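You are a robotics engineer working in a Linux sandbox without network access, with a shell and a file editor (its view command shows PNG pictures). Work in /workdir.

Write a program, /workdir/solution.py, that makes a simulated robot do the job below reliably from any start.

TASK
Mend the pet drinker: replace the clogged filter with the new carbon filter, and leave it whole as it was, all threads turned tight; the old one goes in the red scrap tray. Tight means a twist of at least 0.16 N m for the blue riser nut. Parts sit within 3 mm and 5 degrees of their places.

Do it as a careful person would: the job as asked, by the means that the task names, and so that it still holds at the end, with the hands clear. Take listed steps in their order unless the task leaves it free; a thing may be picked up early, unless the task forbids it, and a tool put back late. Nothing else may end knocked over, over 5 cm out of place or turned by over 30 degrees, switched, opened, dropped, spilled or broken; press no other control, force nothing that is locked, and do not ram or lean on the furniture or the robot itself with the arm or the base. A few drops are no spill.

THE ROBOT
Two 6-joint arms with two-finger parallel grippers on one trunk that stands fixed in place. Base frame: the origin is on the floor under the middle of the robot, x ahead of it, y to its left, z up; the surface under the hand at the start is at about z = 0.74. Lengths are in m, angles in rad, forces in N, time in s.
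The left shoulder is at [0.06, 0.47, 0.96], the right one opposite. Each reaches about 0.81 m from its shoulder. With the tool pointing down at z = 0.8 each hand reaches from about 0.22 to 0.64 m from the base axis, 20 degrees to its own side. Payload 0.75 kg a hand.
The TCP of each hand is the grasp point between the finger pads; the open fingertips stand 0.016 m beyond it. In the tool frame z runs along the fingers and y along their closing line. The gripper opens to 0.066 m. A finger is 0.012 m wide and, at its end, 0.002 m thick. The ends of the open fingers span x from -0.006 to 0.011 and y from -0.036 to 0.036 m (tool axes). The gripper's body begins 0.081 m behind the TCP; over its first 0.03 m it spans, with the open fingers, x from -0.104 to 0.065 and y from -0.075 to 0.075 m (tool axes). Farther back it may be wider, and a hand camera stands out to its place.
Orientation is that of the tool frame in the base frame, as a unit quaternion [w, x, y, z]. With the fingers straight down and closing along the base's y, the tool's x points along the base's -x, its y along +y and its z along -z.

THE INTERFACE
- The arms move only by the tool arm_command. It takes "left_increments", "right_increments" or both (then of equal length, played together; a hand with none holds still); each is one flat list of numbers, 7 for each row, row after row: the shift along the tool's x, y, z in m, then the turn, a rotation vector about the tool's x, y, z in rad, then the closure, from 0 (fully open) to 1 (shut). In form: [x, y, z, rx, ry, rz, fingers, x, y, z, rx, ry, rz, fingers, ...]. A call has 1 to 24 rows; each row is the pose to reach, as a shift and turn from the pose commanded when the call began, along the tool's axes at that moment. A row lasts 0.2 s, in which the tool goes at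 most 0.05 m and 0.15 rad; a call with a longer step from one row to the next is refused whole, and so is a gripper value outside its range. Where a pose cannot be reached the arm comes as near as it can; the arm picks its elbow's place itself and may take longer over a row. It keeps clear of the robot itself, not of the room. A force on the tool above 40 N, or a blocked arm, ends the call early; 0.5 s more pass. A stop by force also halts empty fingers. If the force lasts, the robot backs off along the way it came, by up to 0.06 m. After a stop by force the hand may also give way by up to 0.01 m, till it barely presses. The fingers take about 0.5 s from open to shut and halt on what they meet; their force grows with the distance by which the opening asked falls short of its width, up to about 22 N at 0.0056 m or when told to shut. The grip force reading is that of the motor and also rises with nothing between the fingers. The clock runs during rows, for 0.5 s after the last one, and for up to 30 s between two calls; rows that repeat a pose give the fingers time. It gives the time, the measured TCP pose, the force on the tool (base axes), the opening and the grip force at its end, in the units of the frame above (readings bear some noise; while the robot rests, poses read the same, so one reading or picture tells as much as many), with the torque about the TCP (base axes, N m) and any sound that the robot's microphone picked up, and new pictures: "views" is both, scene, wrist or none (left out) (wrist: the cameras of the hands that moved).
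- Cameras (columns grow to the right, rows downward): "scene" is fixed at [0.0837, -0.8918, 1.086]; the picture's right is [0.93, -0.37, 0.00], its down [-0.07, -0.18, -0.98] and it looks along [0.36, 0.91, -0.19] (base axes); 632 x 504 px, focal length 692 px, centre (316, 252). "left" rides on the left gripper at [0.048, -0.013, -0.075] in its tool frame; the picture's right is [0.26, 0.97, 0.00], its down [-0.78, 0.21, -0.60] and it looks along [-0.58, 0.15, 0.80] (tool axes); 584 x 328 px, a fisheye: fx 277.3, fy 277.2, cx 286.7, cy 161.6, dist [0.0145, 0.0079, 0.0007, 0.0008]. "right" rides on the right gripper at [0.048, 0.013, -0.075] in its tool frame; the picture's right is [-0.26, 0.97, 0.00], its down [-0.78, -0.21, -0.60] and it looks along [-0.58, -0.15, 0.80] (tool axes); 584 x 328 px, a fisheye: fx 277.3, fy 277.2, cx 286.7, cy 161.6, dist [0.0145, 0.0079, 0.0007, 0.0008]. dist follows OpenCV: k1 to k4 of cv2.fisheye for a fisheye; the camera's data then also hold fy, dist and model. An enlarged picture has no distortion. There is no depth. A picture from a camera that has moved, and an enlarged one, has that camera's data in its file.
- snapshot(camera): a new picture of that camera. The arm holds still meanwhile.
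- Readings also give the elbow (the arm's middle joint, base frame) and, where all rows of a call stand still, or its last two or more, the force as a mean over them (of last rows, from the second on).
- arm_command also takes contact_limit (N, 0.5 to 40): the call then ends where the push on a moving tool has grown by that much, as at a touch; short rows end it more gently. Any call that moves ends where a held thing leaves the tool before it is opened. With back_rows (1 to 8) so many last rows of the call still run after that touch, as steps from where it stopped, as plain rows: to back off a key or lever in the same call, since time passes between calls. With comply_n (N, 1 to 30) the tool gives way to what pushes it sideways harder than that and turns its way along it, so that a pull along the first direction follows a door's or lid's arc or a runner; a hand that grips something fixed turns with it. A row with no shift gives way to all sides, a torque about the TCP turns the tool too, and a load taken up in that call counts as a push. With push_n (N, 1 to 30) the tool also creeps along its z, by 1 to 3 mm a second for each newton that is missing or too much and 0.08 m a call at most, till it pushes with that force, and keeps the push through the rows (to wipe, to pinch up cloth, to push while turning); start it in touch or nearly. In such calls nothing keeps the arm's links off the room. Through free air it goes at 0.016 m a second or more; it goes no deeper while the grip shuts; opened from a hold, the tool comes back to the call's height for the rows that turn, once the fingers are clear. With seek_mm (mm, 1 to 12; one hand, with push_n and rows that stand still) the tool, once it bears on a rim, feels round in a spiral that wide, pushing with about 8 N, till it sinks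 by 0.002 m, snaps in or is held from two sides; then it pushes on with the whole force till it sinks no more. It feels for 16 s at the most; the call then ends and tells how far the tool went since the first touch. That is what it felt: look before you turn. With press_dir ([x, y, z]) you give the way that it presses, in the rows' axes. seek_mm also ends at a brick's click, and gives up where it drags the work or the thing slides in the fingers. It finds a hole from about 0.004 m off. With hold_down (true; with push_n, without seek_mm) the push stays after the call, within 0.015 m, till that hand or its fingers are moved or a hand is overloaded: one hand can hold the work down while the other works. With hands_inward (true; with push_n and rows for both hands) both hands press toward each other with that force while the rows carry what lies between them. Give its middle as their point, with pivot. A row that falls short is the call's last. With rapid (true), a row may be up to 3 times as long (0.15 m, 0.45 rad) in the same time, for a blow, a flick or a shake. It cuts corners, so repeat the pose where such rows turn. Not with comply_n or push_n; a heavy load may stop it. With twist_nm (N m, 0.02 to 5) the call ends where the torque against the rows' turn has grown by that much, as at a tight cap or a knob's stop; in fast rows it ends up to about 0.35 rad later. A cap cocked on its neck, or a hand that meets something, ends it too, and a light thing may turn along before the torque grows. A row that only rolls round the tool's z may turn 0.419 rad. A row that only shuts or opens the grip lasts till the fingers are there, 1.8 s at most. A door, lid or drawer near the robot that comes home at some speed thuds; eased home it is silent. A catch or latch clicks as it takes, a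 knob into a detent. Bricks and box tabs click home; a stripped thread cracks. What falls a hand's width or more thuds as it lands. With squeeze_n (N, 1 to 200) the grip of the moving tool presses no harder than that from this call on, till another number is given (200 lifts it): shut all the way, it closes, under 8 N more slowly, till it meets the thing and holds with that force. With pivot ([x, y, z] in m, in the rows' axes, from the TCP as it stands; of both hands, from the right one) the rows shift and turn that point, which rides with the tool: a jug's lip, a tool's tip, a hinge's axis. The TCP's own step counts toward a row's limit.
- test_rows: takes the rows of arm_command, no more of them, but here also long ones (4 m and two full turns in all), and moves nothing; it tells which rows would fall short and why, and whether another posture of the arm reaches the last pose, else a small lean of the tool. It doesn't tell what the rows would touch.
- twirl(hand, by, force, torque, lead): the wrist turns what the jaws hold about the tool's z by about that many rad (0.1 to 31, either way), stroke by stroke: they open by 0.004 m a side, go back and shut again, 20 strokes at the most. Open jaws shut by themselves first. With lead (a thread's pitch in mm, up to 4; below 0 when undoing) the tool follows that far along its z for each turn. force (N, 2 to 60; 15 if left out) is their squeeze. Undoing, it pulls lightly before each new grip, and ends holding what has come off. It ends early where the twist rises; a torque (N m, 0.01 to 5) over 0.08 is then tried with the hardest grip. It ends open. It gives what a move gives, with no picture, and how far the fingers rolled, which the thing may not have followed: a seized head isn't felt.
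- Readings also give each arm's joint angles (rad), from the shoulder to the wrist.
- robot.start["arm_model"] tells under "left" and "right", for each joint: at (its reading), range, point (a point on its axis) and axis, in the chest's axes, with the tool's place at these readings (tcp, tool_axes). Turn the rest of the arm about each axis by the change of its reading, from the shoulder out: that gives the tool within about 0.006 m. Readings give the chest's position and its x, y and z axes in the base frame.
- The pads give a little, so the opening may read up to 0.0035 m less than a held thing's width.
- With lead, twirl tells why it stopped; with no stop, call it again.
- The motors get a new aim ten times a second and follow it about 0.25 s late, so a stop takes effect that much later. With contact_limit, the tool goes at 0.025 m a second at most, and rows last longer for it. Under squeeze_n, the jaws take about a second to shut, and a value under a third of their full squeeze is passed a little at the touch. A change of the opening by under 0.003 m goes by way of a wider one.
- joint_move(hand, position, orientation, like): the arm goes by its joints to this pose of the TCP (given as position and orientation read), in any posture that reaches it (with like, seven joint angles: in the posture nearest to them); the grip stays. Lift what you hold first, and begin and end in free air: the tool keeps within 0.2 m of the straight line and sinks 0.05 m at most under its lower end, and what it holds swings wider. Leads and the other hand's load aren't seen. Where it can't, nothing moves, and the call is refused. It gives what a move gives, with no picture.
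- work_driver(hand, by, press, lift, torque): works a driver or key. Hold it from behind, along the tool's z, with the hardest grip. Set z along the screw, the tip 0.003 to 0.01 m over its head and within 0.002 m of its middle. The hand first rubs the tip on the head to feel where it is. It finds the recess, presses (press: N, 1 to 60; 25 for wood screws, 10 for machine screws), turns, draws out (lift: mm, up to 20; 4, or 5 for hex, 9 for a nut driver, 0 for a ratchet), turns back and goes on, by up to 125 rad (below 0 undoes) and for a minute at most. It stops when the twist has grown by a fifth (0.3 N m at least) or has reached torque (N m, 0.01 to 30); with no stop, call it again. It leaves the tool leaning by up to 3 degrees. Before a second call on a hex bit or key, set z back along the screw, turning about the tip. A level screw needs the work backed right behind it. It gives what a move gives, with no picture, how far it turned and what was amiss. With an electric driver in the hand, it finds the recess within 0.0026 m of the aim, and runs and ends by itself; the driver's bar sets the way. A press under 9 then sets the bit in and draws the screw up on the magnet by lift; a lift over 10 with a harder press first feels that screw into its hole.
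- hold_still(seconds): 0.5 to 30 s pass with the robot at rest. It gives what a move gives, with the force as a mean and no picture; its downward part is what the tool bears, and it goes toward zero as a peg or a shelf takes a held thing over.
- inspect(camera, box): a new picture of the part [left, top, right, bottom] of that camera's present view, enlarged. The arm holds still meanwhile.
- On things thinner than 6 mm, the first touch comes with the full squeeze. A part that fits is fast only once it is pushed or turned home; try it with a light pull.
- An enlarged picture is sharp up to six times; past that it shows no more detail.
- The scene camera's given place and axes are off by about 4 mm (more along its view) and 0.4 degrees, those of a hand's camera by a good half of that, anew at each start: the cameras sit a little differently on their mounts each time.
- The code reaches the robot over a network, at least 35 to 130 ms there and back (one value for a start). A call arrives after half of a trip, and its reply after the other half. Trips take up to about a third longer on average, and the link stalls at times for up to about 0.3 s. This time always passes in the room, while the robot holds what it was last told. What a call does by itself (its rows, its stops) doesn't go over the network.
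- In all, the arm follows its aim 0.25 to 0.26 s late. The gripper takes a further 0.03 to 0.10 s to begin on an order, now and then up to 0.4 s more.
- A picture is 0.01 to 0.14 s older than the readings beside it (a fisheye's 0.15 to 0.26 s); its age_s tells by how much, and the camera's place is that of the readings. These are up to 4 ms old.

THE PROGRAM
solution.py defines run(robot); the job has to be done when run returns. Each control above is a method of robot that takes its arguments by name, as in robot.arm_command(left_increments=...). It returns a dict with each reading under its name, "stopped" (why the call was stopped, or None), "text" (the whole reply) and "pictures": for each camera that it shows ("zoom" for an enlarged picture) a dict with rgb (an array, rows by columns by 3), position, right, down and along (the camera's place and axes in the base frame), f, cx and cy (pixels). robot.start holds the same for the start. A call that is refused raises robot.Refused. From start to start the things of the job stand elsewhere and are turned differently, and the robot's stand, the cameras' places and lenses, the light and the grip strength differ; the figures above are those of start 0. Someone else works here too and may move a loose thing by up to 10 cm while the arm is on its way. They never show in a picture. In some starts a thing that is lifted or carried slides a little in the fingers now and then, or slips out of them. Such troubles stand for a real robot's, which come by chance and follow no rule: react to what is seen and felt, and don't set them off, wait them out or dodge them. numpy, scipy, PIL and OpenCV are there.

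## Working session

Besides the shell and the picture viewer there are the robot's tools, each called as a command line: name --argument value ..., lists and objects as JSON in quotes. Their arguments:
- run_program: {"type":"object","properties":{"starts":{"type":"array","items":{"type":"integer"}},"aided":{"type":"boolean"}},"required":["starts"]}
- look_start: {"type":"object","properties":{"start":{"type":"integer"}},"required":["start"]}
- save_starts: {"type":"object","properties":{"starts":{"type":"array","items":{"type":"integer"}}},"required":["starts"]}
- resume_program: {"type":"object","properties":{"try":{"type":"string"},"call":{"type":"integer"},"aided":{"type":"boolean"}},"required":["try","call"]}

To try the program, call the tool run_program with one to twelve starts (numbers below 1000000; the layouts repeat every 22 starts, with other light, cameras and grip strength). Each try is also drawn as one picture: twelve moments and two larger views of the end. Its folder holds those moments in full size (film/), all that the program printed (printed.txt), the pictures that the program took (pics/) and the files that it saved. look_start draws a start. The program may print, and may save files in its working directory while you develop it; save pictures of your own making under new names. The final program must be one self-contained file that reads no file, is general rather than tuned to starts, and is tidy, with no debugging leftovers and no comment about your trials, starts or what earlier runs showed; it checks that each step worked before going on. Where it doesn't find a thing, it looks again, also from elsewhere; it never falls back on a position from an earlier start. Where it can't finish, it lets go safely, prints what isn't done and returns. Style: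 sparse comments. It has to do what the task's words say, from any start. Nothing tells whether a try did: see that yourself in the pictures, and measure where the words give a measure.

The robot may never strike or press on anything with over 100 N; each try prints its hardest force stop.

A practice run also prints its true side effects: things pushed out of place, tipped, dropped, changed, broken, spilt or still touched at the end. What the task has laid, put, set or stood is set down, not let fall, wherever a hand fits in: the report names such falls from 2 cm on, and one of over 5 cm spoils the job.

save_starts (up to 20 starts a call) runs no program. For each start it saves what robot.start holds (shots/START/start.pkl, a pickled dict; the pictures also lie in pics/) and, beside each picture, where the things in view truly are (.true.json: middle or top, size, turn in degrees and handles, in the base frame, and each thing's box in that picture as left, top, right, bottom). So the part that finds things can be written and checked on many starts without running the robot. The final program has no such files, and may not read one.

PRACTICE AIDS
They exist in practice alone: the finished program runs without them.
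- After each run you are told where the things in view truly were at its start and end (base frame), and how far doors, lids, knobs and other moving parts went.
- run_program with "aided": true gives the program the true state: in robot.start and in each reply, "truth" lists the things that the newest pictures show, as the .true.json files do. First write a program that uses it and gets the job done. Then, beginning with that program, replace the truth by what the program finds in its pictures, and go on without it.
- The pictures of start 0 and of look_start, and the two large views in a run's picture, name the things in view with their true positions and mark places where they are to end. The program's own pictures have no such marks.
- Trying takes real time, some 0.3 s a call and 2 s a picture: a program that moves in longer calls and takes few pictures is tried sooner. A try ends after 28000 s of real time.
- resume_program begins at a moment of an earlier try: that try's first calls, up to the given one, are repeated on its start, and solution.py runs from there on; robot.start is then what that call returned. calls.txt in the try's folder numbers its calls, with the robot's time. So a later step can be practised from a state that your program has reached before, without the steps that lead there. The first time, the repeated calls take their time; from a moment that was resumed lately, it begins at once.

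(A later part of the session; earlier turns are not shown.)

```bash
cd /workdir && ls -la . src my runs && cat src/a_geom.py
```

```text
.:
total 56
drwxr-xr-x  8 agent agent  4096 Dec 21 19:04 .
drwxr-xr-x 22 root  root   4096 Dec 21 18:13 ..
drwxr-xr-x  2 agent agent  4096 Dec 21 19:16 my
drwxr-xr-x  2 agent agent  4096 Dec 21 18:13 pics
drwxr-xr-x 14 agent agent  4096 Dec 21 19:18 runs
drwxr-xr-x 24 agent agent  4096 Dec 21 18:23 shots
-rw-r--r--  1 agent agent 19447 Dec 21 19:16 solution.py
drwxr-xr-x  2 agent agent  4096 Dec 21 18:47 src
drwxr-xr-x  3 agent agent  4096 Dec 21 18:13 start0

my:
total 8712
drwxr-xr-x 2 agent agent    4096 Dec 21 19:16 .
drwxr-xr-x 8 agent agent    4096 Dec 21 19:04 ..
-rw-r--r-- 1 agent agent 1213362 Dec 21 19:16 a.png
-rw-r--r-- 1 agent agent     643 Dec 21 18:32 a1.py
-rw-r--r-- 1 agent agent    1879 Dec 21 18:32 a2.py
-rw-r--r-- 1 agent agent     603 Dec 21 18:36 a3.py
-rw-r--r-- 1 agent agent     648 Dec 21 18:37 a4.py
-rw-r--r-- 1 agent agent    2536 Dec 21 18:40 a5.py
-rw-r--r-- 1 agent agent    2406 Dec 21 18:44 a6.py
-rw-r--r-- 1 agent agent    2224 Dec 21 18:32 cam.py
-rw-r--r-- 1 agent agent 1748352 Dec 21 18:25 card.png
-rw-r--r-- 1 agent agent    1321 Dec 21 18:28 e1.py
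-rw-r--r-- 1 agent agent     851 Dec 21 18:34 e2.py
-rw-r--r-- 1 agent agent    1026 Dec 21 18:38 e3.py
-rw-r--r-- 1 agent agent    2699 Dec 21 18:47 e4.py
-rw-r--r-- 1 agent agent    3331 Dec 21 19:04 e5.py
-rw-r--r-- 1 agent agent     712 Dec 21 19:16 e6.py
-rw-r--r-- 1 agent agent     864 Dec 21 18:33 kin.py
-rw-r--r-- 1 agent agent    1896 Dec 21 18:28 lib0.py
-rw-r--r-- 1 agent agent     623 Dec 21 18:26 mont.py
-rw-r--r-- 1 agent agent 3206011 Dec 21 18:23 scenes0.png
-rw-r--r-- 1 agent agent 2662856 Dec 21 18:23 scenes1.png
-rw-r--r-- 1 agent agent     673 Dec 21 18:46 t1.py
-rw-r--r-- 1 agent agent     753 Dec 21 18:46 t2.py

runs:
total 56
drwxr-xr-x 14 agent agent 4096 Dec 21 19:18 .
drwxr-xr-x  8 agent agent 4096 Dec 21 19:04 ..
drwxr-xr-x  4 agent agent 4096 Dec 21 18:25 003_start1
drwxr-xr-x  4 agent agent 4096 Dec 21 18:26 004_start0
drwxr-xr-x  4 agent agent 4096 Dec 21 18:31 005_start0
drwxr-xr-x  4 agent agent 4096 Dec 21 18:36 006_start0
drwxr-xr-x  4 agent agent 4096 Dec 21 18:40 007_start0
drwxr-xr-x  4 agent agent 4096 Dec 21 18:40 007_start17
drwxr-xr-x  4 agent agent 4096 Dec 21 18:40 007_start5
drwxr-xr-x  4 agent agent 4096 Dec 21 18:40 007_start6
drwxr-xr-x  4 agent agent 4096 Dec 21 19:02 008_start0
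drwxr-xr-x  4 agent agent 4096 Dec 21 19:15 009_start12
drwxr-xr-x  4 agent agent 4096 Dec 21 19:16 009_start3
drwxr-xr-x  4 agent agent 4096 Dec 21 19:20 010_start12

src:
total 32
drwxr-xr-x 2 agent agent 4096 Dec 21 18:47 .
drwxr-xr-x 8 agent agent 4096 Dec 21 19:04 ..
-rw-r--r-- 1 agent agent 3880 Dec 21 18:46 a_geom.py
-rw-r--r-- 1 agent agent 9711 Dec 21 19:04 b_arm.py
-rw-r--r-- 1 agent agent 3451 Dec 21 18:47 c_see.py
-rw-r--r-- 1 agent agent 1693 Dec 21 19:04 dbg.py
"""Mends the pet drinker: takes it apart, swaps the filter and puts it together again."""
import cv2
import numpy as np
from scipy.ndimage import map_coordinates
from scipy.optimize import least_squares
from scipy.spatial.transform import Rotation

MM = 1e-3
UP = np.array([0.0, 0.0, 1.0])
DOWN = np.diag([-1.0, 1.0, -1.0])
TIP = 16 * MM
FULL_OPENING = 66 * MM
CLOSE_UP = [150, 0, 430, 240]


class Trouble(Exception):
    pass


def rot(vector):
    return Rotation.from_rotvec(vector).as_matrix()


def rotvec(matrix):
    return Rotation.from_matrix(matrix).as_rotvec()


def orthonormal(matrix):
    u, _, v = np.linalg.svd(matrix)
    return u @ v


def wrap(angle, period=2 * np.pi):
    return (angle + period / 2) % period - period / 2


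def flat(a, b):
    return float(np.hypot(a[0] - b[0], a[1] - b[1]))


def at(place, z):
    return np.array([place[0], place[1], z])


def circle(radius, z, count=48, phase=0.0):
    a = phase + np.arange(count) * 2 * np.pi / count
    return np.c_[radius * np.cos(a), radius * np.sin(a), np.full(count, z)]


def camera_axes(picture):
    return orthonormal(np.array([picture['right'], picture['down'], picture['along']]).T)


class View:
    """A picture together with the pose of its camera."""

    def __init__(self, picture, R=None, t=None):
        self.rgb = np.asarray(picture['rgb'])
        self.R = camera_axes(picture) if R is None else R
        self.t = np.array(picture['position']) if t is None else t
        self.f = np.array([picture['f'], picture.get('fy', picture['f'])])
        self.c = np.array([picture['cx'], picture['cy']])
        self.dist = picture.get('dist')
        self.grey = cv2.cvtColor(self.rgb, cv2.COLOR_RGB2GRAY).astype(np.float32)

    def _stretch(self, theta):
        return 1 + sum(k * theta ** (2 * i + 2) for i, k in enumerate(self.dist))

    def project(self, points):
        X = (np.asarray(points) - self.t) @ self.R
        if self.dist is None:
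            return X[..., :2] / np.maximum(X[..., 2:], 1e-4) * self.f + self.c
        r = np.linalg.norm(X[..., :2], axis=-1, keepdims=True) + 1e-12
        theta = np.arctan2(r, X[..., 2:])
        return X[..., :2] / r * theta * self._stretch(theta) * self.f + self.c

    def on_level(self, uv, z):
        xy = (np.asarray(uv, float) - self.c) / self.f
        if self.dist is not None:
            d = theta = np.linalg.norm(xy, axis=-1, keepdims=True) + 1e-12
            for _ in range(8):
                theta = d / self._stretch(theta)
            xy = xy / d * np.tan(np.minimum(theta, 1.5))
        ray = np.concatenate([xy, np.ones_like(xy[..., :1])], -1) @ self.R.T
        return self.t + ray * (z - self.t[2]) / np.minimum(ray[..., 2:], -1e-3)

    def inside(self, uv, margin=0):
        h, w = self.grey.shape
        return (uv[..., 0] >= margin) & (uv[..., 0] <= w - 1 - margin) & (uv[..., 1] >= margin) & (uv[..., 1] <= h - 1 - margin)

    def scale(self, point):
        """Pixels to the metre at that point."""
        return self.f[0] / np.linalg.norm(point - self.t)


def sample(image, uv):
    return map_coordinates(image, [uv[..., 1], uv[..., 0]], order=1, mode='nearest')


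def find_edges(image, uv, normals, reach):
    """The offset and the strength of the steepest fall of the image along each normal."""
    steps = np.arange(-reach - 1.5, reach + 1.51, 0.5)
    profile = sample(image, uv[:, None] + steps[None, :, None] * normals[:, None])
    fall = profile[:, :-4] - profile[:, 4:]
    steps = steps[2:-2]
    k = np.argmax((fall * (1 - 0.4 * (steps / reach) ** 2))[:, 1:-1], axis=1) + 1
    a, b, c = (fall[np.arange(len(k)), k + i] for i in (-1, 0, 1))
    return steps[k] + 0.5 * np.clip(0.5 * (c - a) / np.maximum(2 * b - a - c, 1e-6), -1, 1), b


def unit_normals(tangents):
    n = np.c_[tangents[:, 1], -tangents[:, 0]]
    return n / (np.linalg.norm(n, axis=1, keepdims=True) + 1e-9)
```

```bash
cd /workdir && cat src/b_arm.py
```

```text
JOINTS = [0, 1, 3, 4, 5, 6]
# Outline of the fingertips in the left hand's camera, from each finger's inner face, in mm.
FINGER_EDGES = {
    -1: [((10.25, -7.3, 3.6), (10.25, -3.3, 7.3)), ((7.0, 0, 16), (-0.2, 0, 16)), ((-1.9, 0, 14), (-3.45, 0, -3))],
    1: [((10.25, 2.6, 7.6), (10.25, 7.3, 4.15)), ((-0.2, 0, 16), (7.0, 0, 16)), ((-5.15, 0, -1.5), (-2.05, 0, 14))],
}


class Arm:
    """One arm, moved in corrected coordinates and with the joints' friction allowed for."""

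    def __init__(self, robot, side):
        self.robot, self.side = robot, side
        start = robot.start
        model = start['arm_model'][side]
        chest = np.array(start['chest position'])
        self.zero = np.array(model['at'])[JOINTS]
        self.limits = np.array(model['range'])[JOINTS]
        self.points = np.array(model['point'])[JOINTS] + chest
        self.axes = np.array(model['axis'])[JOINTS]
        self.axes /= np.linalg.norm(self.axes, axis=1, keepdims=True)
        self.home = np.array(model['tcp']) + chest, orthonormal(np.array(model['tool_axes']).T)
        self.shoulder = self.points[1]
        self.turn_error = np.eye(3)
        self.shift_error = np.zeros(3)
        self.play = np.array([5, 12, 7, 2, 2, 4]) * 1e-3
        self.closure = 0.0
        self.read(start)
        self.aim = self.q.copy()
        self.way = np.zeros(6)
        picture = start['pictures'][side]
        self.camera_R = self.read_R.T @ camera_axes(picture)
        self.camera_t = self.read_R.T @ (picture['position'] - self.read_p)

    def read(self, reply):
        self.reply = reply
        self.q = np.array(reply[self.side + '_joint angles'])[JOINTS]
        self.read_p = np.array(reply[self.side + '_position'])
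        self.read_R = Rotation.from_quat(np.roll(reply[self.side + '_orientation'], -1)).as_matrix()
        self.opening = reply[self.side + '_opening']

    @property
    def p(self):
        return self.read_p + self.shift_error

    @property
    def R(self):
        return self.turn_error @ self.read_R

    def forward(self, q):
        R, t, axes, points = np.eye(3), np.zeros(3), [], []
        for axis, point, turn in zip(self.axes, self.points, rot(self.axes * (q - self.zero)[:, None])):
            axes.append(R @ axis)
            points.append(R @ point + t)
            t, R = t + R @ (point - turn @ point), R @ turn
        p = R @ self.home[0] + t
        return p, R @ self.home[1], np.r_[np.cross(axes, p - np.array(points)).T, np.array(axes).T]

    def joints_for(self, p, R, q):
        p, R = p - self.shift_error, self.turn_error.T @ R
        low, high = self.limits[:, 0] + 0.03, self.limits[:, 1] - 0.03
        low[2] = 0.2
        weight = np.array([1, 1, 1, 0.1, 0.1, 0.1])
        for _ in range(25):
            p1, R1, J = self.forward(q)
            error, J = np.r_[p - p1, rotvec(R @ R1.T)] * weight, J * weight[:, None]
            if np.abs(error).max() < 2e-5:
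                break
            step = np.linalg.solve(J.T @ J + 2e-5 * np.eye(6), J.T @ error)
            q = np.clip(q + step * min(1, 0.3 / np.abs(step).max()), low, high)
        return q

    def send(self, aims, closure=None, **options):
        """Plays joint aims as rows of arm_command."""
        self.closure = self.closure if closure is None else closure
        for first in range(0, len(aims), 24):
            p0, R0, _ = self.forward(self.aim)
            rows = []
            for q in aims[first:first + 24]:
                p, R, _ = self.forward(q)
                rows += [*(R0.T @ (p - p0)), *rotvec(R0.T @ R), self.closure]
                self.aim = q.copy()
            self.read(self.robot.arm_command(**{self.side + '_increments': [float(x) for x in rows]}, **options))
            if self.reply['stopped']:
                self.forget_aim()
                return

    def forget_aim(self):
        self.aim, self.way = self.q.copy(), np.zeros(6)

    def follow(self, path, closure=None, touching=False, **options):
        """Runs along joint positions; each joint's aim leads it by its friction."""
        before, last, aim = self.q.copy(), self.q, self.aim.copy()
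        way, aims = np.zeros(6), []
        for q in path:
            going = np.abs(q - last) > 7e-4
            way = np.where(going, np.sign(q - last), way)
            last = np.where(going, q, last)
            goal = np.where(way == 0, aim, last + way * self.play)
            (p0, R0, _), (p1, R1, _) = self.forward(aim), self.forward(goal)
            count = int(max(np.linalg.norm(p1 - p0) / 0.045, np.linalg.norm(rotvec(R1 @ R0.T)) / 0.14)) + 1
            aims += [aim + (goal - aim) * (k + 1) / count for k in range(count)]
            aim = goal
        self.send(aims + [aim], closure, **options)
        if touching or self.reply['stopped']:
            return
        JLOG.append((self.robot.n, before, last, self.q, way, self.way, self.aim.copy(), self.play))
        moved = (self.q - before) * way > 2.5e-3
        short = (last - self.q) * way
        turned = (way * self.way < 0) & (np.abs(last - before) < 0.15)
        self.play = np.clip(self.play + 0.25 * np.where(turned, np.clip(short, -0.006, 0.006), 0), 1e-3, 0.025)
        self.aim = np.where(moved, self.q + way * self.play, np.clip(self.aim, self.q - self.play, self.q + self.play))
        self.way = np.where(moved, way, np.where(way == 0, self.way, 0))

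    def line(self, poses, step=0.03):
        """Joint positions along straight lines through the poses."""
        q, path = self.q, []
        p0, R0, _ = self.forward(q)
        offset = p0 - self.read_p
        p0, R0 = self.p, self.turn_error @ R0
        for p1, R1 in poses:
            turn = rotvec(R1 @ R0.T)
            count = int(max(np.linalg.norm(p1 - p0) / step, np.linalg.norm(turn) / 0.11)) + 1
            for k in np.arange(1, count + 1) / count:
                q = self.joints_for(p0 + (p1 - p0) * k + offset, rot(turn * k) @ R0, q)
                path.append(q)
            p0, R0 = p1, R1
        return path

    def move(self, *poses, step=0.03, **options):
        self.follow(self.line(poses, step), **options)

    def settle(self, p, R, across=0.6 * MM, height=1.0 * MM, tries=6):
        """Small corrections, for which the hand may lean a little."""
        weight = 1 / np.array([0.3 * MM, 0.3 * MM, 0.3 * height, 0.012, 0.012, 0.006])
        for _ in range(tries):
            error = np.r_[p - self.p, rotvec(R @ self.R.T)]
            if np.hypot(*error[:2]) < across and abs(error[2]) < height and np.abs(error[3:]).max() < 0.022:
                return True
            J = self.forward(self.q)[2] * weight[:, None]
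            step = np.linalg.solve(J.T @ J + np.diag(1 / np.array([8e-3, 6e-3, 8e-3, 0.01, 0.02, 0.05]) ** 2), J.T @ (error * weight))
            self.follow([self.q + step])
        return False

    def roll(self, angle, rise=0.0, step=0.3, **options):
        """Turns the wrist alone, anticlockwise as seen from above."""
        count = int(np.ceil(abs(angle) / step))
        rows = [[0, 0, -rise * k, 0, 0, -angle * k, self.closure] for k in np.r_[np.arange(1, count + 1) / count, 1]]
        self.read(self.robot.arm_command(**{self.side + '_increments': [float(x) for row in rows for x in row]}, **options))
        if self.reply['stopped']:
            return self.forget_aim()
        self.aim = self.joints_for(self.forward(self.aim)[0] + self.shift_error + UP * rise, self.turn_error @ self.forward(self.aim)[1], self.aim) if rise else self.aim
        self.aim[5] += angle * np.sign(self.forward(self.aim)[2][5, 5])

    def grip(self, opening, rows=1, **options):
        self.send([self.aim] * rows, float(np.clip(1 - opening / FULL_OPENING, 0, 1)), **options)

    def view_of(self, picture):
        return View(picture, self.R @ self.camera_R, self.p + self.R @ self.camera_t)

    def look(self, box=None):
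        if box is None:
            return self.view_of(self.robot.snapshot(camera=self.side)['pictures'][self.side])
        return self.view_of(self.robot.inspect(camera=self.side, box=box)['pictures']['zoom'])

    def find_mount(self, picture):
        """Finds the camera's place on the hand from the open fingertips in its picture."""
        mirror = np.array([1, 1 if self.side == 'left' else -1, 1])
        view = View(picture, self.camera_R, self.camera_t)
        points, ahead = [], []
        for sign, edges in FINGER_EDGES.items():
            for a, b in np.array(edges) * MM + [0, sign * self.opening / 2, 0]:
                points += [(a + (b - a) * k) * mirror for k in np.linspace(0, 1, 10)]
                ahead += [(b - a) * mirror * 0.01] * 10
        points = np.array(points)
        normals = unit_normals(view.project(points + ahead) - view.project(points)) * mirror[1]
        dark = -np.log(cv2.GaussianBlur(view.grey, (0, 0), 0.8) + 60)
        shifts = np.mgrid[-7:7.1:0.5, -7:7.1:0.5, -4:4.1:1].reshape(3, -1).T * MM
        uv = view.project(points - shifts[:, None])
        shift = shifts[np.argmax((sample(dark, uv - 3 * normals) - sample(dark, uv + 3 * normals)).sum(1))]
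        for reach in (5, 3):
            uv = view.project(points - shift)
            offsets, strength = find_edges(-view.grey, uv, normals, reach)
            good = strength > 12
            if good.mean() < 0.7:
                return False
            found = uv + offsets[:, None] * normals
            fit = least_squares(lambda s: ((view.project(points - s * MM) - found) * normals).sum(1)[good],
                                shift / MM, loss='soft_l1', f_scale=0.5)
            shift = fit.x * MM
        if np.median(np.abs(fit.fun)) > 0.8:
            return False
        self.camera_t = self.camera_t + shift
        return True
```

```bash
cd /workdir && cat src/c_see.py src/dbg.py my/e5.py
```

```text
BOARD = 0.749
SLOT_RADIUS, SLOT_HEIGHT = 66.6 * MM, 3 * MM


class Sighting:
    """Where a part's foot is, and how the part is turned."""

    def __init__(self, x):
        self.p, self.R, self.yaw = np.array(x[:3]), rot([x[3], x[4], 0]), x[5]
        self.axis = self.R[:, 2]
        self.tilt = float(np.degrees(np.arccos(min(1.0, self.axis[2]))))


def placed(points, x):
    return points @ (rot([x[3], x[4], 0]) @ rot([0, 0, x[5]])).T + x[:3]


def dark_spots(view, size):
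    """Middles of the dark marks narrower than size pixels on a light ground."""
    k = int(size) // 2 * 2 + 1
    ground = cv2.morphologyEx(cv2.GaussianBlur(view.grey, (0, 0), 0.7), cv2.MORPH_CLOSE, np.ones((k, k), np.uint8))
    depth = 1 - view.grey / (ground + 1)
    count, labels, stats, _ = cv2.connectedComponentsWithStats(((depth > 0.2) & (ground > 80)).astype(np.uint8))
    spots = []
    for i in range(1, count):
        x, y, w, h, area = stats[i]
        if area < 3 or max(w, h) > 2 * k or min(x, y) < 2 or x + w > labels.shape[1] - 2 or y + h > labels.shape[0] - 2:
            continue
        box = np.s_[y - 2:y + h + 2, x - 2:x + w + 2]
        if view.grey[box].min() < 25 and np.percentile(ground[box], 10) < 80:
            continue
        weight = cv2.dilate((labels[box] == i).astype(np.uint8), np.ones((3, 3))) * np.clip(depth[box] - 0.05, 0, 1)
        rows, columns = np.indices(weight.shape)
        spots.append(np.array([(columns * weight).sum(), (rows * weight).sum()]) / weight.sum() + [x - 2, y - 2])
    return np.array(spots).reshape(-1, 2)


def fit_spots(view, model, spots, x, tolerances, least):
    for tolerance in tolerances:
        gaps = np.linalg.norm(view.project(placed(model, x))[:, None] - spots[None], axis=2)
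        good = gaps.min(1) < tolerance * view.scale(x[:3])
        if good.sum() < least:
            return None, 0
        seen = spots[gaps.argmin(1)[good]]
        x = least_squares(lambda y: np.r_[(view.project(placed(model[good], y)) - seen).ravel(), y[3:5] * 2],
                          x, loss='soft_l1', f_scale=0.5, x_scale=[1, 1, 1, 10, 10, 10]).x
    return x, good.sum()


def see_dish(view, z):
    """Finds the dish by its ring of slots."""
    spots = dark_spots(view, 9 * MM * view.f[0] / max(view.t[2] - z, 0.07))
    P = view.on_level(spots, z + SLOT_HEIGHT)[:, :2]
    if len(P) < 8:
        return None
    i, j = np.triu_indices(len(P), 1)
    chord = P[j] - P[i]
    length = np.linalg.norm(chord, axis=1)
    keep = (length > 0.04) & (length < 0.11)
    middle, across = (P[i] + P[j])[keep] / 2, unit_normals(chord[keep]) * np.sqrt(SLOT_RADIUS ** 2 - length[keep] ** 2 / 4)[:, None]
    centres = np.r_[middle + across, middle - across]
    centres = centres[::len(centres) // 4000 + 1]
    if not len(centres):
        return None
    d = P[None] - centres[:, None]
    radius = np.linalg.norm(d, axis=2)
    beat = (np.exp(24j * np.arctan2(d[..., 1], d[..., 0]) - ((radius - SLOT_RADIUS) / 0.005) ** 2)).sum(1)
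    score = np.abs(beat) - 0.3 * ((radius > 0.035) & (radius < 0.055)).sum(1)
    best, most = None, 0
    for k in np.argsort(-score)[:40:8]:
        x = np.r_[centres[k], z, 0, 0, np.angle(beat[k]) / 24]
        x, count = fit_spots(view, circle(SLOT_RADIUS, SLOT_HEIGHT, 24), spots, x, np.array([6, 4, 2, 0.7, 0.5]) * MM, 9)
        if count > most and abs(x[2] - z) < 0.035:
            best, most = x, count
    return None if best is None else Sighting(best)


import pickle
np.set_printoptions(precision=1, suppress=True, linewidth=200)
LOG = []
TRUTH = {}
class Spy:
    def __init__(self, robot):
        self._r = robot; self.start = robot.start; self.Refused = robot.Refused; self.n = 0
        self.note(robot.start)
    def note(self, r):
        for t in r.get('truth', []) or []: TRUTH[t['name']] = t
    def __getattr__(self, name):
        f = getattr(self._r, name)
        def call(**kw):
            r = f(**kw); self.n += 1; self.note(r)
            extra = [l for l in r['text'].split('\n') if not l.startswith(('time:', 'left_', 'right_', 'chest', 'left joints allow', 'right joints allow')) and 'times; it has an f' not in l and l.strip() and not l.startswith(('stops so far', 'stopped in'))]
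            if extra or r.get('stopped'): print('   [%d %s]' % (self.n, name), r.get('stopped'), ' / '.join(extra))
            return r
        return call
def keep(tag, arm, view):
    LOG.append(dict(tag=tag, n=arm.robot.n, side=arm.side, p=arm.p, R=arm.R, opening=arm.opening, view={k: v for k, v in view.__dict__.items() if k != 'grey'}, truth=dict(TRUTH)))
def dump():
    pickle.dump(LOG, open('log.pkl', 'wb'))
def tr(name):
    t = TRUTH.get(name)
    return None if t is None else (t['centre'], t['yaw'], t['tilt'])
def state(tag, arm, p=None, R=None):
    print('%3d %-14s' % (arm.robot.n, tag), 't%.0f' % arm.reply['time'], (arm.p - (0 if p is None else p)) * 1e3, np.degrees(rotvec(arm.R @ (DOWN if R is None else R).T)), 'op %.1f' % (arm.opening * 1e3), 'F', arm.reply[arm.side + '_ft_force'], 'play', arm.play * 1e3)
JLOG = []
def dump():
    pickle.dump(LOG, open('log.pkl', 'wb')); pickle.dump(JLOG, open('jlog.pkl', 'wb'))
def run(robot):
    robot=Spy(robot)
    try: go(robot)
    finally: dump()
def level(arm,s,z):
    fix=rot(np.cross(s.axis,UP)); p=arm.p+fix@(s.p-arm.p)
    arm.turn_error=fix@arm.turn_error; arm.shift_error[2]+=z-p[2]
    return at(p,z)
def go(robot):
    L=Arm(robot,'left'); Rr=Arm(robot,'right')
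    c=level(L,see_dish(L.view_of(robot.start['pictures']['left']),.843),.843); p1=L.p
    Rr.move((np.array([.25,-.35,1.1]),DOWN))
    L.move((at(c,max(L.p[2],.99))-[.03,0,0],DOWN),(at(c,.945),DOWN))
    pic=robot.inspect(camera='left',box=CLOSE_UP)['pictures']['zoom']
    print(L.find_mount(pic),L.camera_t*1e3)
    c=level(L,see_dish(L.view_of(pic),.843),.843); print('tank',c*1e3,np.degrees(rotvec(L.turn_error)),L.shift_error*1e3)
    t0=np.array(TRUTH['pet drinker tank']['centre']); c0=c.copy()
    def goto(tag,p,R=DOWN,**kw):
        L.move((p,R),**kw); e=(L.p-p)*1e3; n=robot.n; L.settle(p,R); state(tag+' %d %s'%(robot.n-n,e),L,p,R)
    def pic(tag,box=CLOSE_UP):
        v=L.look(box); keep(tag,L,v); return v
    def side(tag):
        v=View(robot.start['pictures']['scene']); u=v.project(L.p+[0,0,-.015]); w=v.scale(L.p)*.07
        robot.inspect(camera='scene',box=[u[0]-w,u[1]-w,u[0]+w,u[1]+w])
    def aside(name,spot,tip,top=.945):
        L.move((at(L.p,top),L.R),step=.01); state('lifted',L,at(c,top),L.R); pic(name+' held'); side('')
        L.move((at(spot,top),DOWN),(at(spot,BOARD+tip+TIP+.006),DOWN))
        if L.opening<.01: raise Trouble('lost')
        L.move((at(spot,BOARD+tip+TIP-.001),DOWN),step=.005,touching=True); state('down',L,at(spot,BOARD+tip+TIP))
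        L.grip(L.opening+.014); L.move((at(spot,BOARD+.06),DOWN),closure=0); pic(name+' board'); print(tr(name))
        L.move((at(spot,.945),DOWN),(at(c,.945),DOWN)); pic('after '+name); print(tr('pet drinker tank'))
    goto('cap',at(c,.890+TIP),closure=.3)
    L.grip(0); aside('orange spout cap',c+[-.16,.10,0],.002)
    goto('leaf',at(c,.8825+TIP),closure=.4)
    L.grip(0); aside('green leaf spout',c+[-.15,.17,0],.0095)
    z=.862
    for k in range(6):
        L.roll(-2.75-L.q[5]); R=rot([0,0,rotvec(L.R@DOWN.T)[2]])@DOWN
        if k==0: L.move((at(c,.905),R))
        s=see_dish(pic('nut%d'%k),.843); c=s.p if s else c; print('dish',(c-c0)*1e3,s and s.tilt,tr('blue riser nut'),tr('pet drinker tank'))
        if k==0: goto('nut',at(c,z+TIP),R,closure=.2)
        else: L.settle(at(c,z+TIP),R); state('nut',L,at(c,z+TIP),R)
        L.grip(0); state('gripped',L,at(c,z+TIP),R)
        L.roll(5.5); state('rolled',L,at(c,z+TIP),L.R); print(L.q,L.reply['left_ft_torque'])
        if k<5: L.grip(.05)
        z=min(z+.00175,.869)
    L.roll(-L.q[5]+.85+.0)  if False else None
    aside('blue riser nut',c+[-.16,.25,0],.002)
    c=at(c0+np.array(TRUTH['pet drinker tank']['centre'])-t0,0)
    goto('dish',at(c,.848+TIP),closure=.2); pic('dishnear'); L.grip(0); state('gripped',L,at(c,.848+TIP))
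    aside('white drinking dish',c+[.03,.3,0],.005,.935)
    goto('sieve',at(c,.833+TIP),closure=.2); pic('sievenear'); side(''); L.grip(0); state('gripped',L,at(c,.833+TIP))
    aside('steel hair sieve',c+[-.02,.153,0]+[0.08,0,0],.012,.935)
    goto('old',at(c,.820+TIP),closure=.2); pic('oldnear'); side(''); L.grip(0); state('gripped',L,at(c,.820+TIP))
    aside('clogged filter',c+[-.16,-.02,0],.013,.935); side(''); pic('wide',None)
```

View /workdir/start0/pics/000_scene.png

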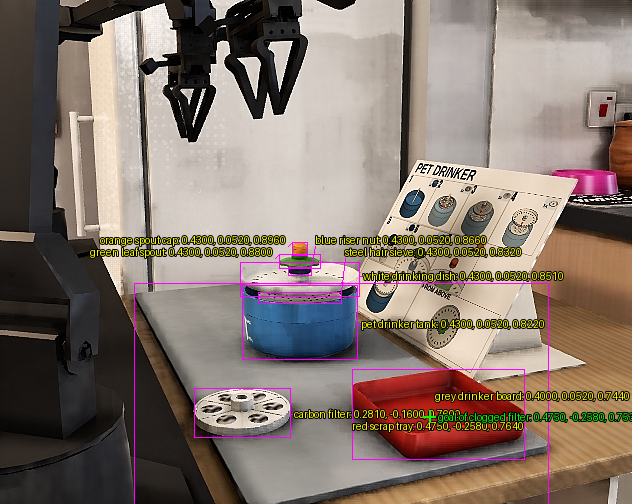

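View /workdir/start0/pics/000_left.png

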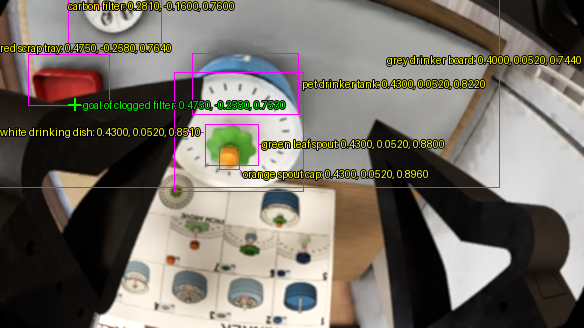

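```bash
cd /workdir && ls runs/009_start3 runs/009_start3/pics runs/009_start3/film && cat runs/009_start3/printed.txt | cut -c1-260 && cat my/e6.py && cat shots/0/pics/*scene.true.json | head -c 3500
```

```text
runs/009_start3:
calls.txt
film
film.png
jlog.pkl
log.pkl
pics
printed.txt
solution.py

runs/009_start3/film:
00_0s.png
01_11s.png
02_30s.png
03_42s.png
04_55s.png
05_73s.png
06_87s.png
07_105s.png
08_121s.png
09_138s.png
10_166s.png
11_178s.png

runs/009_start3/pics:
000_left.json
000_left.png
000_right.json
000_right.png
000_scene.json
000_scene.png
004_zoom.json
004_zoom.png
016_zoom.json
016_zoom.png
017_zoom.json
017_zoom.png
023_zoom.json
023_zoom.png
025_zoom.json
025_zoom.png
037_zoom.json
037_zoom.png
038_zoom.json
038_zoom.png
044_zoom.json
044_zoom.png
047_zoom.json
047_zoom.png
050_zoom.json
050_zoom.png
066_zoom.json
066_zoom.png
075_zoom.json
075_zoom.png
089_zoom.json
089_zoom.png
101_zoom.json
101_zoom.png
110_zoom.json
110_zoom.png
122_zoom.json
122_zoom.png
123_zoom.json
123_zoom.png
129_zoom.json
129_zoom.png
131_zoom.json
131_zoom.png
140_zoom.json
140_zoom.png
144_zoom.json
144_zoom.png
145_zoom.json
145_zoom.png
True [ 47.3 -12.8 -72.7]
tank [481.2 201.6 843. ] [ 0.4  0.1 -0. ] [ 0.   0.  -0.3]
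 10 cap 6 [ 1.6  1.4 -2.2] t15 [0.8 0.3 0. ] [ 0.1 -0.2 -0.5] op 45.6 F [2.3, -2.0, -0.5] play [ 4.  12.5  7.2  1.5  1.   2.9]
   [12 arm_command] None heard: pop
 12 lifted         t18 [1.  0.  0.2] [0. 0. 0.] op 21.0 F [-1.1, -0.9, -2.0] play [ 4.  12.5  5.7  1.5  1.   2.9]
 16 down           t23 [-0.2 -0.1  0.6] [-0.  -0.1 -0. ] op 21.0 F [-6.1, 2.1, 12.1] play [ 4.  12.5  5.7  1.4  1.   2.9]
([0.319, 0.3, 0.757], -90.0, 0)
([0.48, 0.202, 0.822], -90.0, 0)
 28 leaf 6 [ 2.1 -3.4  3.7] t36 [-0.7  0.4  0.8] [ 0.1  0.  -0.2] op 39.8 F [-1.8, -0.1, -1.2] play [ 4.3 11.2  6.3  1.8  2.2  3.2]
 30 lifted         t38 [ 0.5  1.  -3.4] [0. 0. 0.] op 22.5 F [-0.1, 0.7, -1.6] play [ 4.3 11.2  6.3  1.8  2.2  3.2]
 34 down           t44 [ 2.  -0.3  1.3] [0.1 0.  0.2] op 22.5 F [-4.1, 1.2, 8.4] play [ 4.3 11.2  6.3  1.8  2.2  3.2]
([0.332, 0.371, 0.756], -90.0, 0)
([0.48, 0.202, 0.822], -90.0, 0)
dish [-1.4  1.3  0.2] 0.4204566591705128 ([0.48, 0.202, 0.866], -90.0, 0) ([0.48, 0.202, 0.822], -90.0, 0)
 49 nut 6 [ 1.7 -0.6  0.2] t61 [-0.3 -0.1  1. ] [ 0.2  0.2 -0.2] op 52.7 F [4.2, -2.5, -0.2] play [ 5.8 12.5  5.8  1.   1.   3.6]
 50 gripped        t63 [-0.5 -0.4  1.1] [ 0.2  0.  -0.2] op 32.5 F [3.6, -1.5, -0.4] play [ 5.8 12.5  5.8  1.   1.   3.6]
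 51 rolled         t67 [-0.6  0.1  2.7] [0. 0. 0.] op 32.5 F [3.2, -0.8, -0.8] play [ 5.8 12.5  5.8  1.   1.   3.6]
[0.6 0.6 1.3 0.  1.2 2.8] [0.07, -0.13, -0.03]
dish [-1.4  1.3  0.2] None ([0.48, 0.202, 0.868], -135.0, 0) ([0.48, 0.202, 0.822], -90.0, 0)
 56 nut            t75 [-0.4  0.3 -0.8] [ 0.2  0.2 -0.1] op 49.3 F [-2.2, 0.1, -0.1] play [ 5.5 13.2  5.8  1.   1.   3.9]
 57 gripped        t77 [-0.2 -0.5 -0.9] [ 0.1  0.1 -0.1] op 31.9 F [-0.8, -0.4, 2.4] play [ 5.5 13.2  5.8  1.   1.   3.9]
 58 rolled         t81 [-0.   0.   0.4] [0. 0. 0.] op 32.0 F [-0.4, -0.8, 8.7] play [ 5.5 13.2  5.8  1.   1.   3.9]
[0.6 0.6 1.3 0.  1.2 2.7] [0.2, 0.09, -0.1]
dish [-1.4  1.3  0.2] None ([0.48, 0.202, 0.87], 177.0, 0) ([0.48, 0.202, 0.822], -90.0, 0)
 67 nut            t93 [-0.  -0.2 -0.8] [-0.2 -0.  -0.2] op 50.1 F [-1.0, -0.3, -0.7] play [ 4.6 13.1  5.5  1.   1.3  3. ]
 68 gripped        t94 [ 0.3 -0.4 -0.8] [-0.1 -0.2 -0.2] op 32.8 F [-1.9, 1.8, 0.5] play [ 4.6 13.1  5.5  1.   1.3  3. ]
 69 rolled         t99 [-0.1 -0.9  0.9] [0. 0. 0.] op 32.8 F [-1.2, 0.9, 1.1] play [ 4.6 13.1  5.5  1.   1.3  3. ]
[0.6 0.6 1.3 0.  1.2 2.8] [0.28, -0.05, -0.08]
dish [-1.4  1.4  0.2] 0.3987313260197026 ([0.48, 0.202, 0.872], 132.0, 0) ([0.48, 0.202, 0.822], -90.0, 0)
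 77 nut            t110 [ 0.1 -0.3 -0.5] [0.2 0.  0. ] op 49.9 F [-1.0, 0.6, -1.5] play [ 5.5 13.7  4.   1.   1.   3.5]
 78 gripped        t111 [ 0.  -0.7 -0.3] [0.1 0.1 0. ] op 31.7 F [-0.7, -0.8, -0.5] play [ 5.5 13.7  4.   1.   1.   3.5]
 79 rolled         t116 [-0.4 -0.4  1.4] [0. 0. 0.] op 31.7 F [-0.2, -1.6, 0.4] play [ 5.5 13.7  4.   1.   1.   3.5]
[0.6 0.6 1.3 0.  1.2 2.8] [0.03, -0.05, -0.07]
dish [-2.   1.9  0.4] 0.41267788616074846 ([0.479, 0.202, 0.873], 86.0, 0) ([0.479, 0.202, 0.822], -90.0, 0)
 85 nut            t124 [ 0.4 -0.3  0.9] [0.1 0.2 0.1] op 50.1 F [4.4, -2.0, -0.7] play [ 5.5 13.7  4.6  1.2  1.   4. ]
 86 gripped        t125 [ 0.1 -0.7  1. ] [ 0.1  0.2 -0.1] op 32.7 F [4.8, -3.5, 0.3] play [ 5.5 13.7  4.6  1.2  1.   4. ]
 87 rolled         t130 [ 0.1 -0.6  2.6] [0. 0. 0.] op 32.7 F [2.4, -1.7, 0.7] play [ 5.5 13.7  4.6  1.2  1.   4. ]
[0.6 0.6 1.3 0.  1.2 2.8] [0.01, -0.13, -0.04]
dish [-2.   1.6  0.4] 0.43654810594583043 ([0.479, 0.202, 0.875], 40.0, 0) ([0.479, 0.202, 0.822], -90.0, 0)
 96 nut            t142 [-0.7 -0.3  0.3] [ 0.3 -0.1 -0.3] op 49.7 F [-0.4, 1.4, -2.0] play [ 5.7 12.9  5.3  1.2  1.6  4.7]
 97 gripped        t143 [-0.7 -0.5  0.5] [ 0.3 -0.1 -0.5] op 31.6 F [-1.3, 1.1, 0.2] play [ 5.7 12.9  5.3  1.2  1.6  4.7]
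 98 rolled         t147 [-0.1 -0.2  2.2] [0. 0. 0.] op 31.6 F [1.1, 0.2, 0.5] play [ 5.7 12.9  5.3  1.2  1.6  4.7]
[0.6 0.6 1.3 0.  1.2 2.8] [0.27, -0.07, -0.06]
 99 lifted         t149 [ -6.1   2.1 -20.6] [0. 0. 0.] op 31.6 F [0.8, 0.6, -14.1] play [ 5.7 12.9  5.3  1.2  1.6  4.7]
   [102 arm_command] stopped in row 24 (left hand): the force on the tool passed its limit at 40 N (the readings are from after the stop); the commanded pose is now the measured one 
   [103 arm_command] stopped in row 6 (left hand): the force on the tool passed its limit at 54 N (the readings are from after the stop); the commanded pose is now the measured one 
103 down           t157 [ 20.4  -3.2 102.6] [-2.6 -5.4  0.9] op 27.7 F [-2.6, 0.7, 2.3] play [ 5.7 12.9  5.3  1.2  1.6  4.7]
   [105 arm_command] stopped in row 3 (left hand): the force on the tool passed its limit at 54 N (the readings are from after the stop); the commanded pose is now the measured one 
([0.339, 0.445, 0.883], -130.0, 8)
([0.328, 0.438, 0.829], 142.0, 6)
   [114 arm_command] None heard: thud
115 dish 6 [  9.9 -15.1   9.6] t172 [-0.8  3.2 -1.2] [ 0.1 -0.1  0.7] op 52.7 F [-1.5, 0.2, -1.5] play [ 7.2 13.1  6.8  2.9  1.4  3.1]
117 gripped        t173 [1.6 0.9 1.3] [-0.3 -0.7  1. ] op 0.3 F [-0.7, -0.4, 1.4] play [ 7.2 13.1  6.8  2.9  1.4  3.1]
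118 lifted         t175 [-0.7  2.9 -0.2] [0. 0. 0.] op 0.3 F [-0.4, 0.6, -1.4] play [ 7.2 13.1  6.8  1.8  1.4  3.1]
   [121 arm_command] stopped in row 10 (left hand): the force on the tool passed its limit at 45 N (the readings are from after the stop); the commanded pose is now the measured one 
Traceback (most recent call last):
  File "solution.py", line 421, in run
    try: go(robot)
         ~~^^^^^^^
  File "solution.py", line 469, in go
    aside('white drinking dish',c+[.03,.3,0],.005,.935)
    ~~~~~^^^^^^^^^^^^^^^^^^^^^^^^^^^^^^^^^^^^^^^^^^^^^^
  File "solution.py", line 446, in aside
    if L.opening<.01: raise Trouble('lost')
                      ^^^^^^^^^^^^^^^^^^^^^
<run_path>.Trouble: lost
def run(robot):
    robot=Spy(robot)
    np.set_printoptions(formatter={'float':lambda x:'%5.1f'%x})
    L=Arm(robot,'left'); c=np.array(TRUTH['pet drinker tank']['centre'])
    for p in (at(c,.94),at(c+[-.05,.2,0],.88)):
        L.move((at(p,.97),DOWN),(p,DOWN)); L.send([L.q.copy()]*3)
        def step(tag,dq):
            q0=L.q.copy(); p0=L.p; R0=L.R; L.send([L.aim+np.array(dq)*1e-3]*2)
            F=np.r_[L.reply['left_ft_force'],L.reply['left_ft_torque']]
            print(tag,'dq',(L.q-q0)*1e3,'aim-q',(L.aim-L.q)*1e3,'dp',(L.p-p0)*1e3)
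        for j,a in ((4,5),(1,8),(2,6)):
            for s in (1,1,1,-1,-1,-1,-1,-1,-1,1,1,1):
                dq=np.zeros(6); dq[j]=s*a; step('j%d %+d'%(j,s*a),dq)
{"time_s": 0.0, "things": [{"name": "carbon filter", "centre": [0.281, -0.16, 0.76], "size": [0.11, 0.11, 0.022], "yaw": 135.0, "tilt": 0, "foot_top_z": [0.749, 0.771], "box": [194, 388, 290, 437]}, {"name": "steel hair sieve", "centre": [0.43, 0.052, 0.832], "size": [0.124, 0.124, 0.022], "yaw": -90.0, "tilt": 0, "foot_top_z": [0.821, 0.843], "box": [258, 292, 341, 303]}, {"name": "white drinking dish", "centre": [0.43, 0.052, 0.851], "size": [0.174, 0.174, 0.017], "yaw": -90.0, "tilt": 0, "foot_top_z": [0.843, 0.86], "box": [240, 262, 359, 296]}, {"name": "green leaf spout", "centre": [0.43, 0.052, 0.88], "size": [0.058, 0.058, 0.014], "yaw": -90.0, "tilt": 0, "foot_top_z": [0.873, 0.887], "box": [279, 254, 320, 268]}, {"name": "blue riser nut", "centre": [0.43, 0.052, 0.866], "size": [0.034, 0.034, 0.013], "yaw": -90.0, "tilt": 0, "foot_top_z": [0.86, 0.873], "box": [288, 267, 311, 275]}, {"name": "orange spout cap", "centre": [0.43, 0.052, 0.896], "size": [0.022, 0.022, 0.017], "yaw": -90.0, "tilt": 0, "foot_top_z": [0.888, 0.905], "box": [292, 242, 307, 255]}, {"name": "drinker scrap", "top": [0.475, -0.258, 0.753], "size": [0.139, 0.139], "yaw": -90.0}, {"name": "pet drinker tank", "centre": [0.43, 0.052, 0.822], "size": [0.17, 0.17, 0.146], "yaw": -90.0, "tilt": 0, "foot_top_z": [0.749, 0.895], "box": [242, 285, 357, 359]}, {"name": "grey drinker board", "centre": [0.4, 0.052, 0.744], "size": [0.8, 0.33, 0.009], "yaw": -90.0, "tilt": 0, "foot_top_z": [0.74, 0.749], "box": [134, 283, 548, 504]}, {"name": "red scrap tray", "centre": [0.475, -0.258, 0.764], "size": [0.145, 0.145, 0.03], "yaw": -90.0, "tilt":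 0, "foot_top_z": [0.749, 0.779], "box": [352, 369, 524, 459]}]}
```

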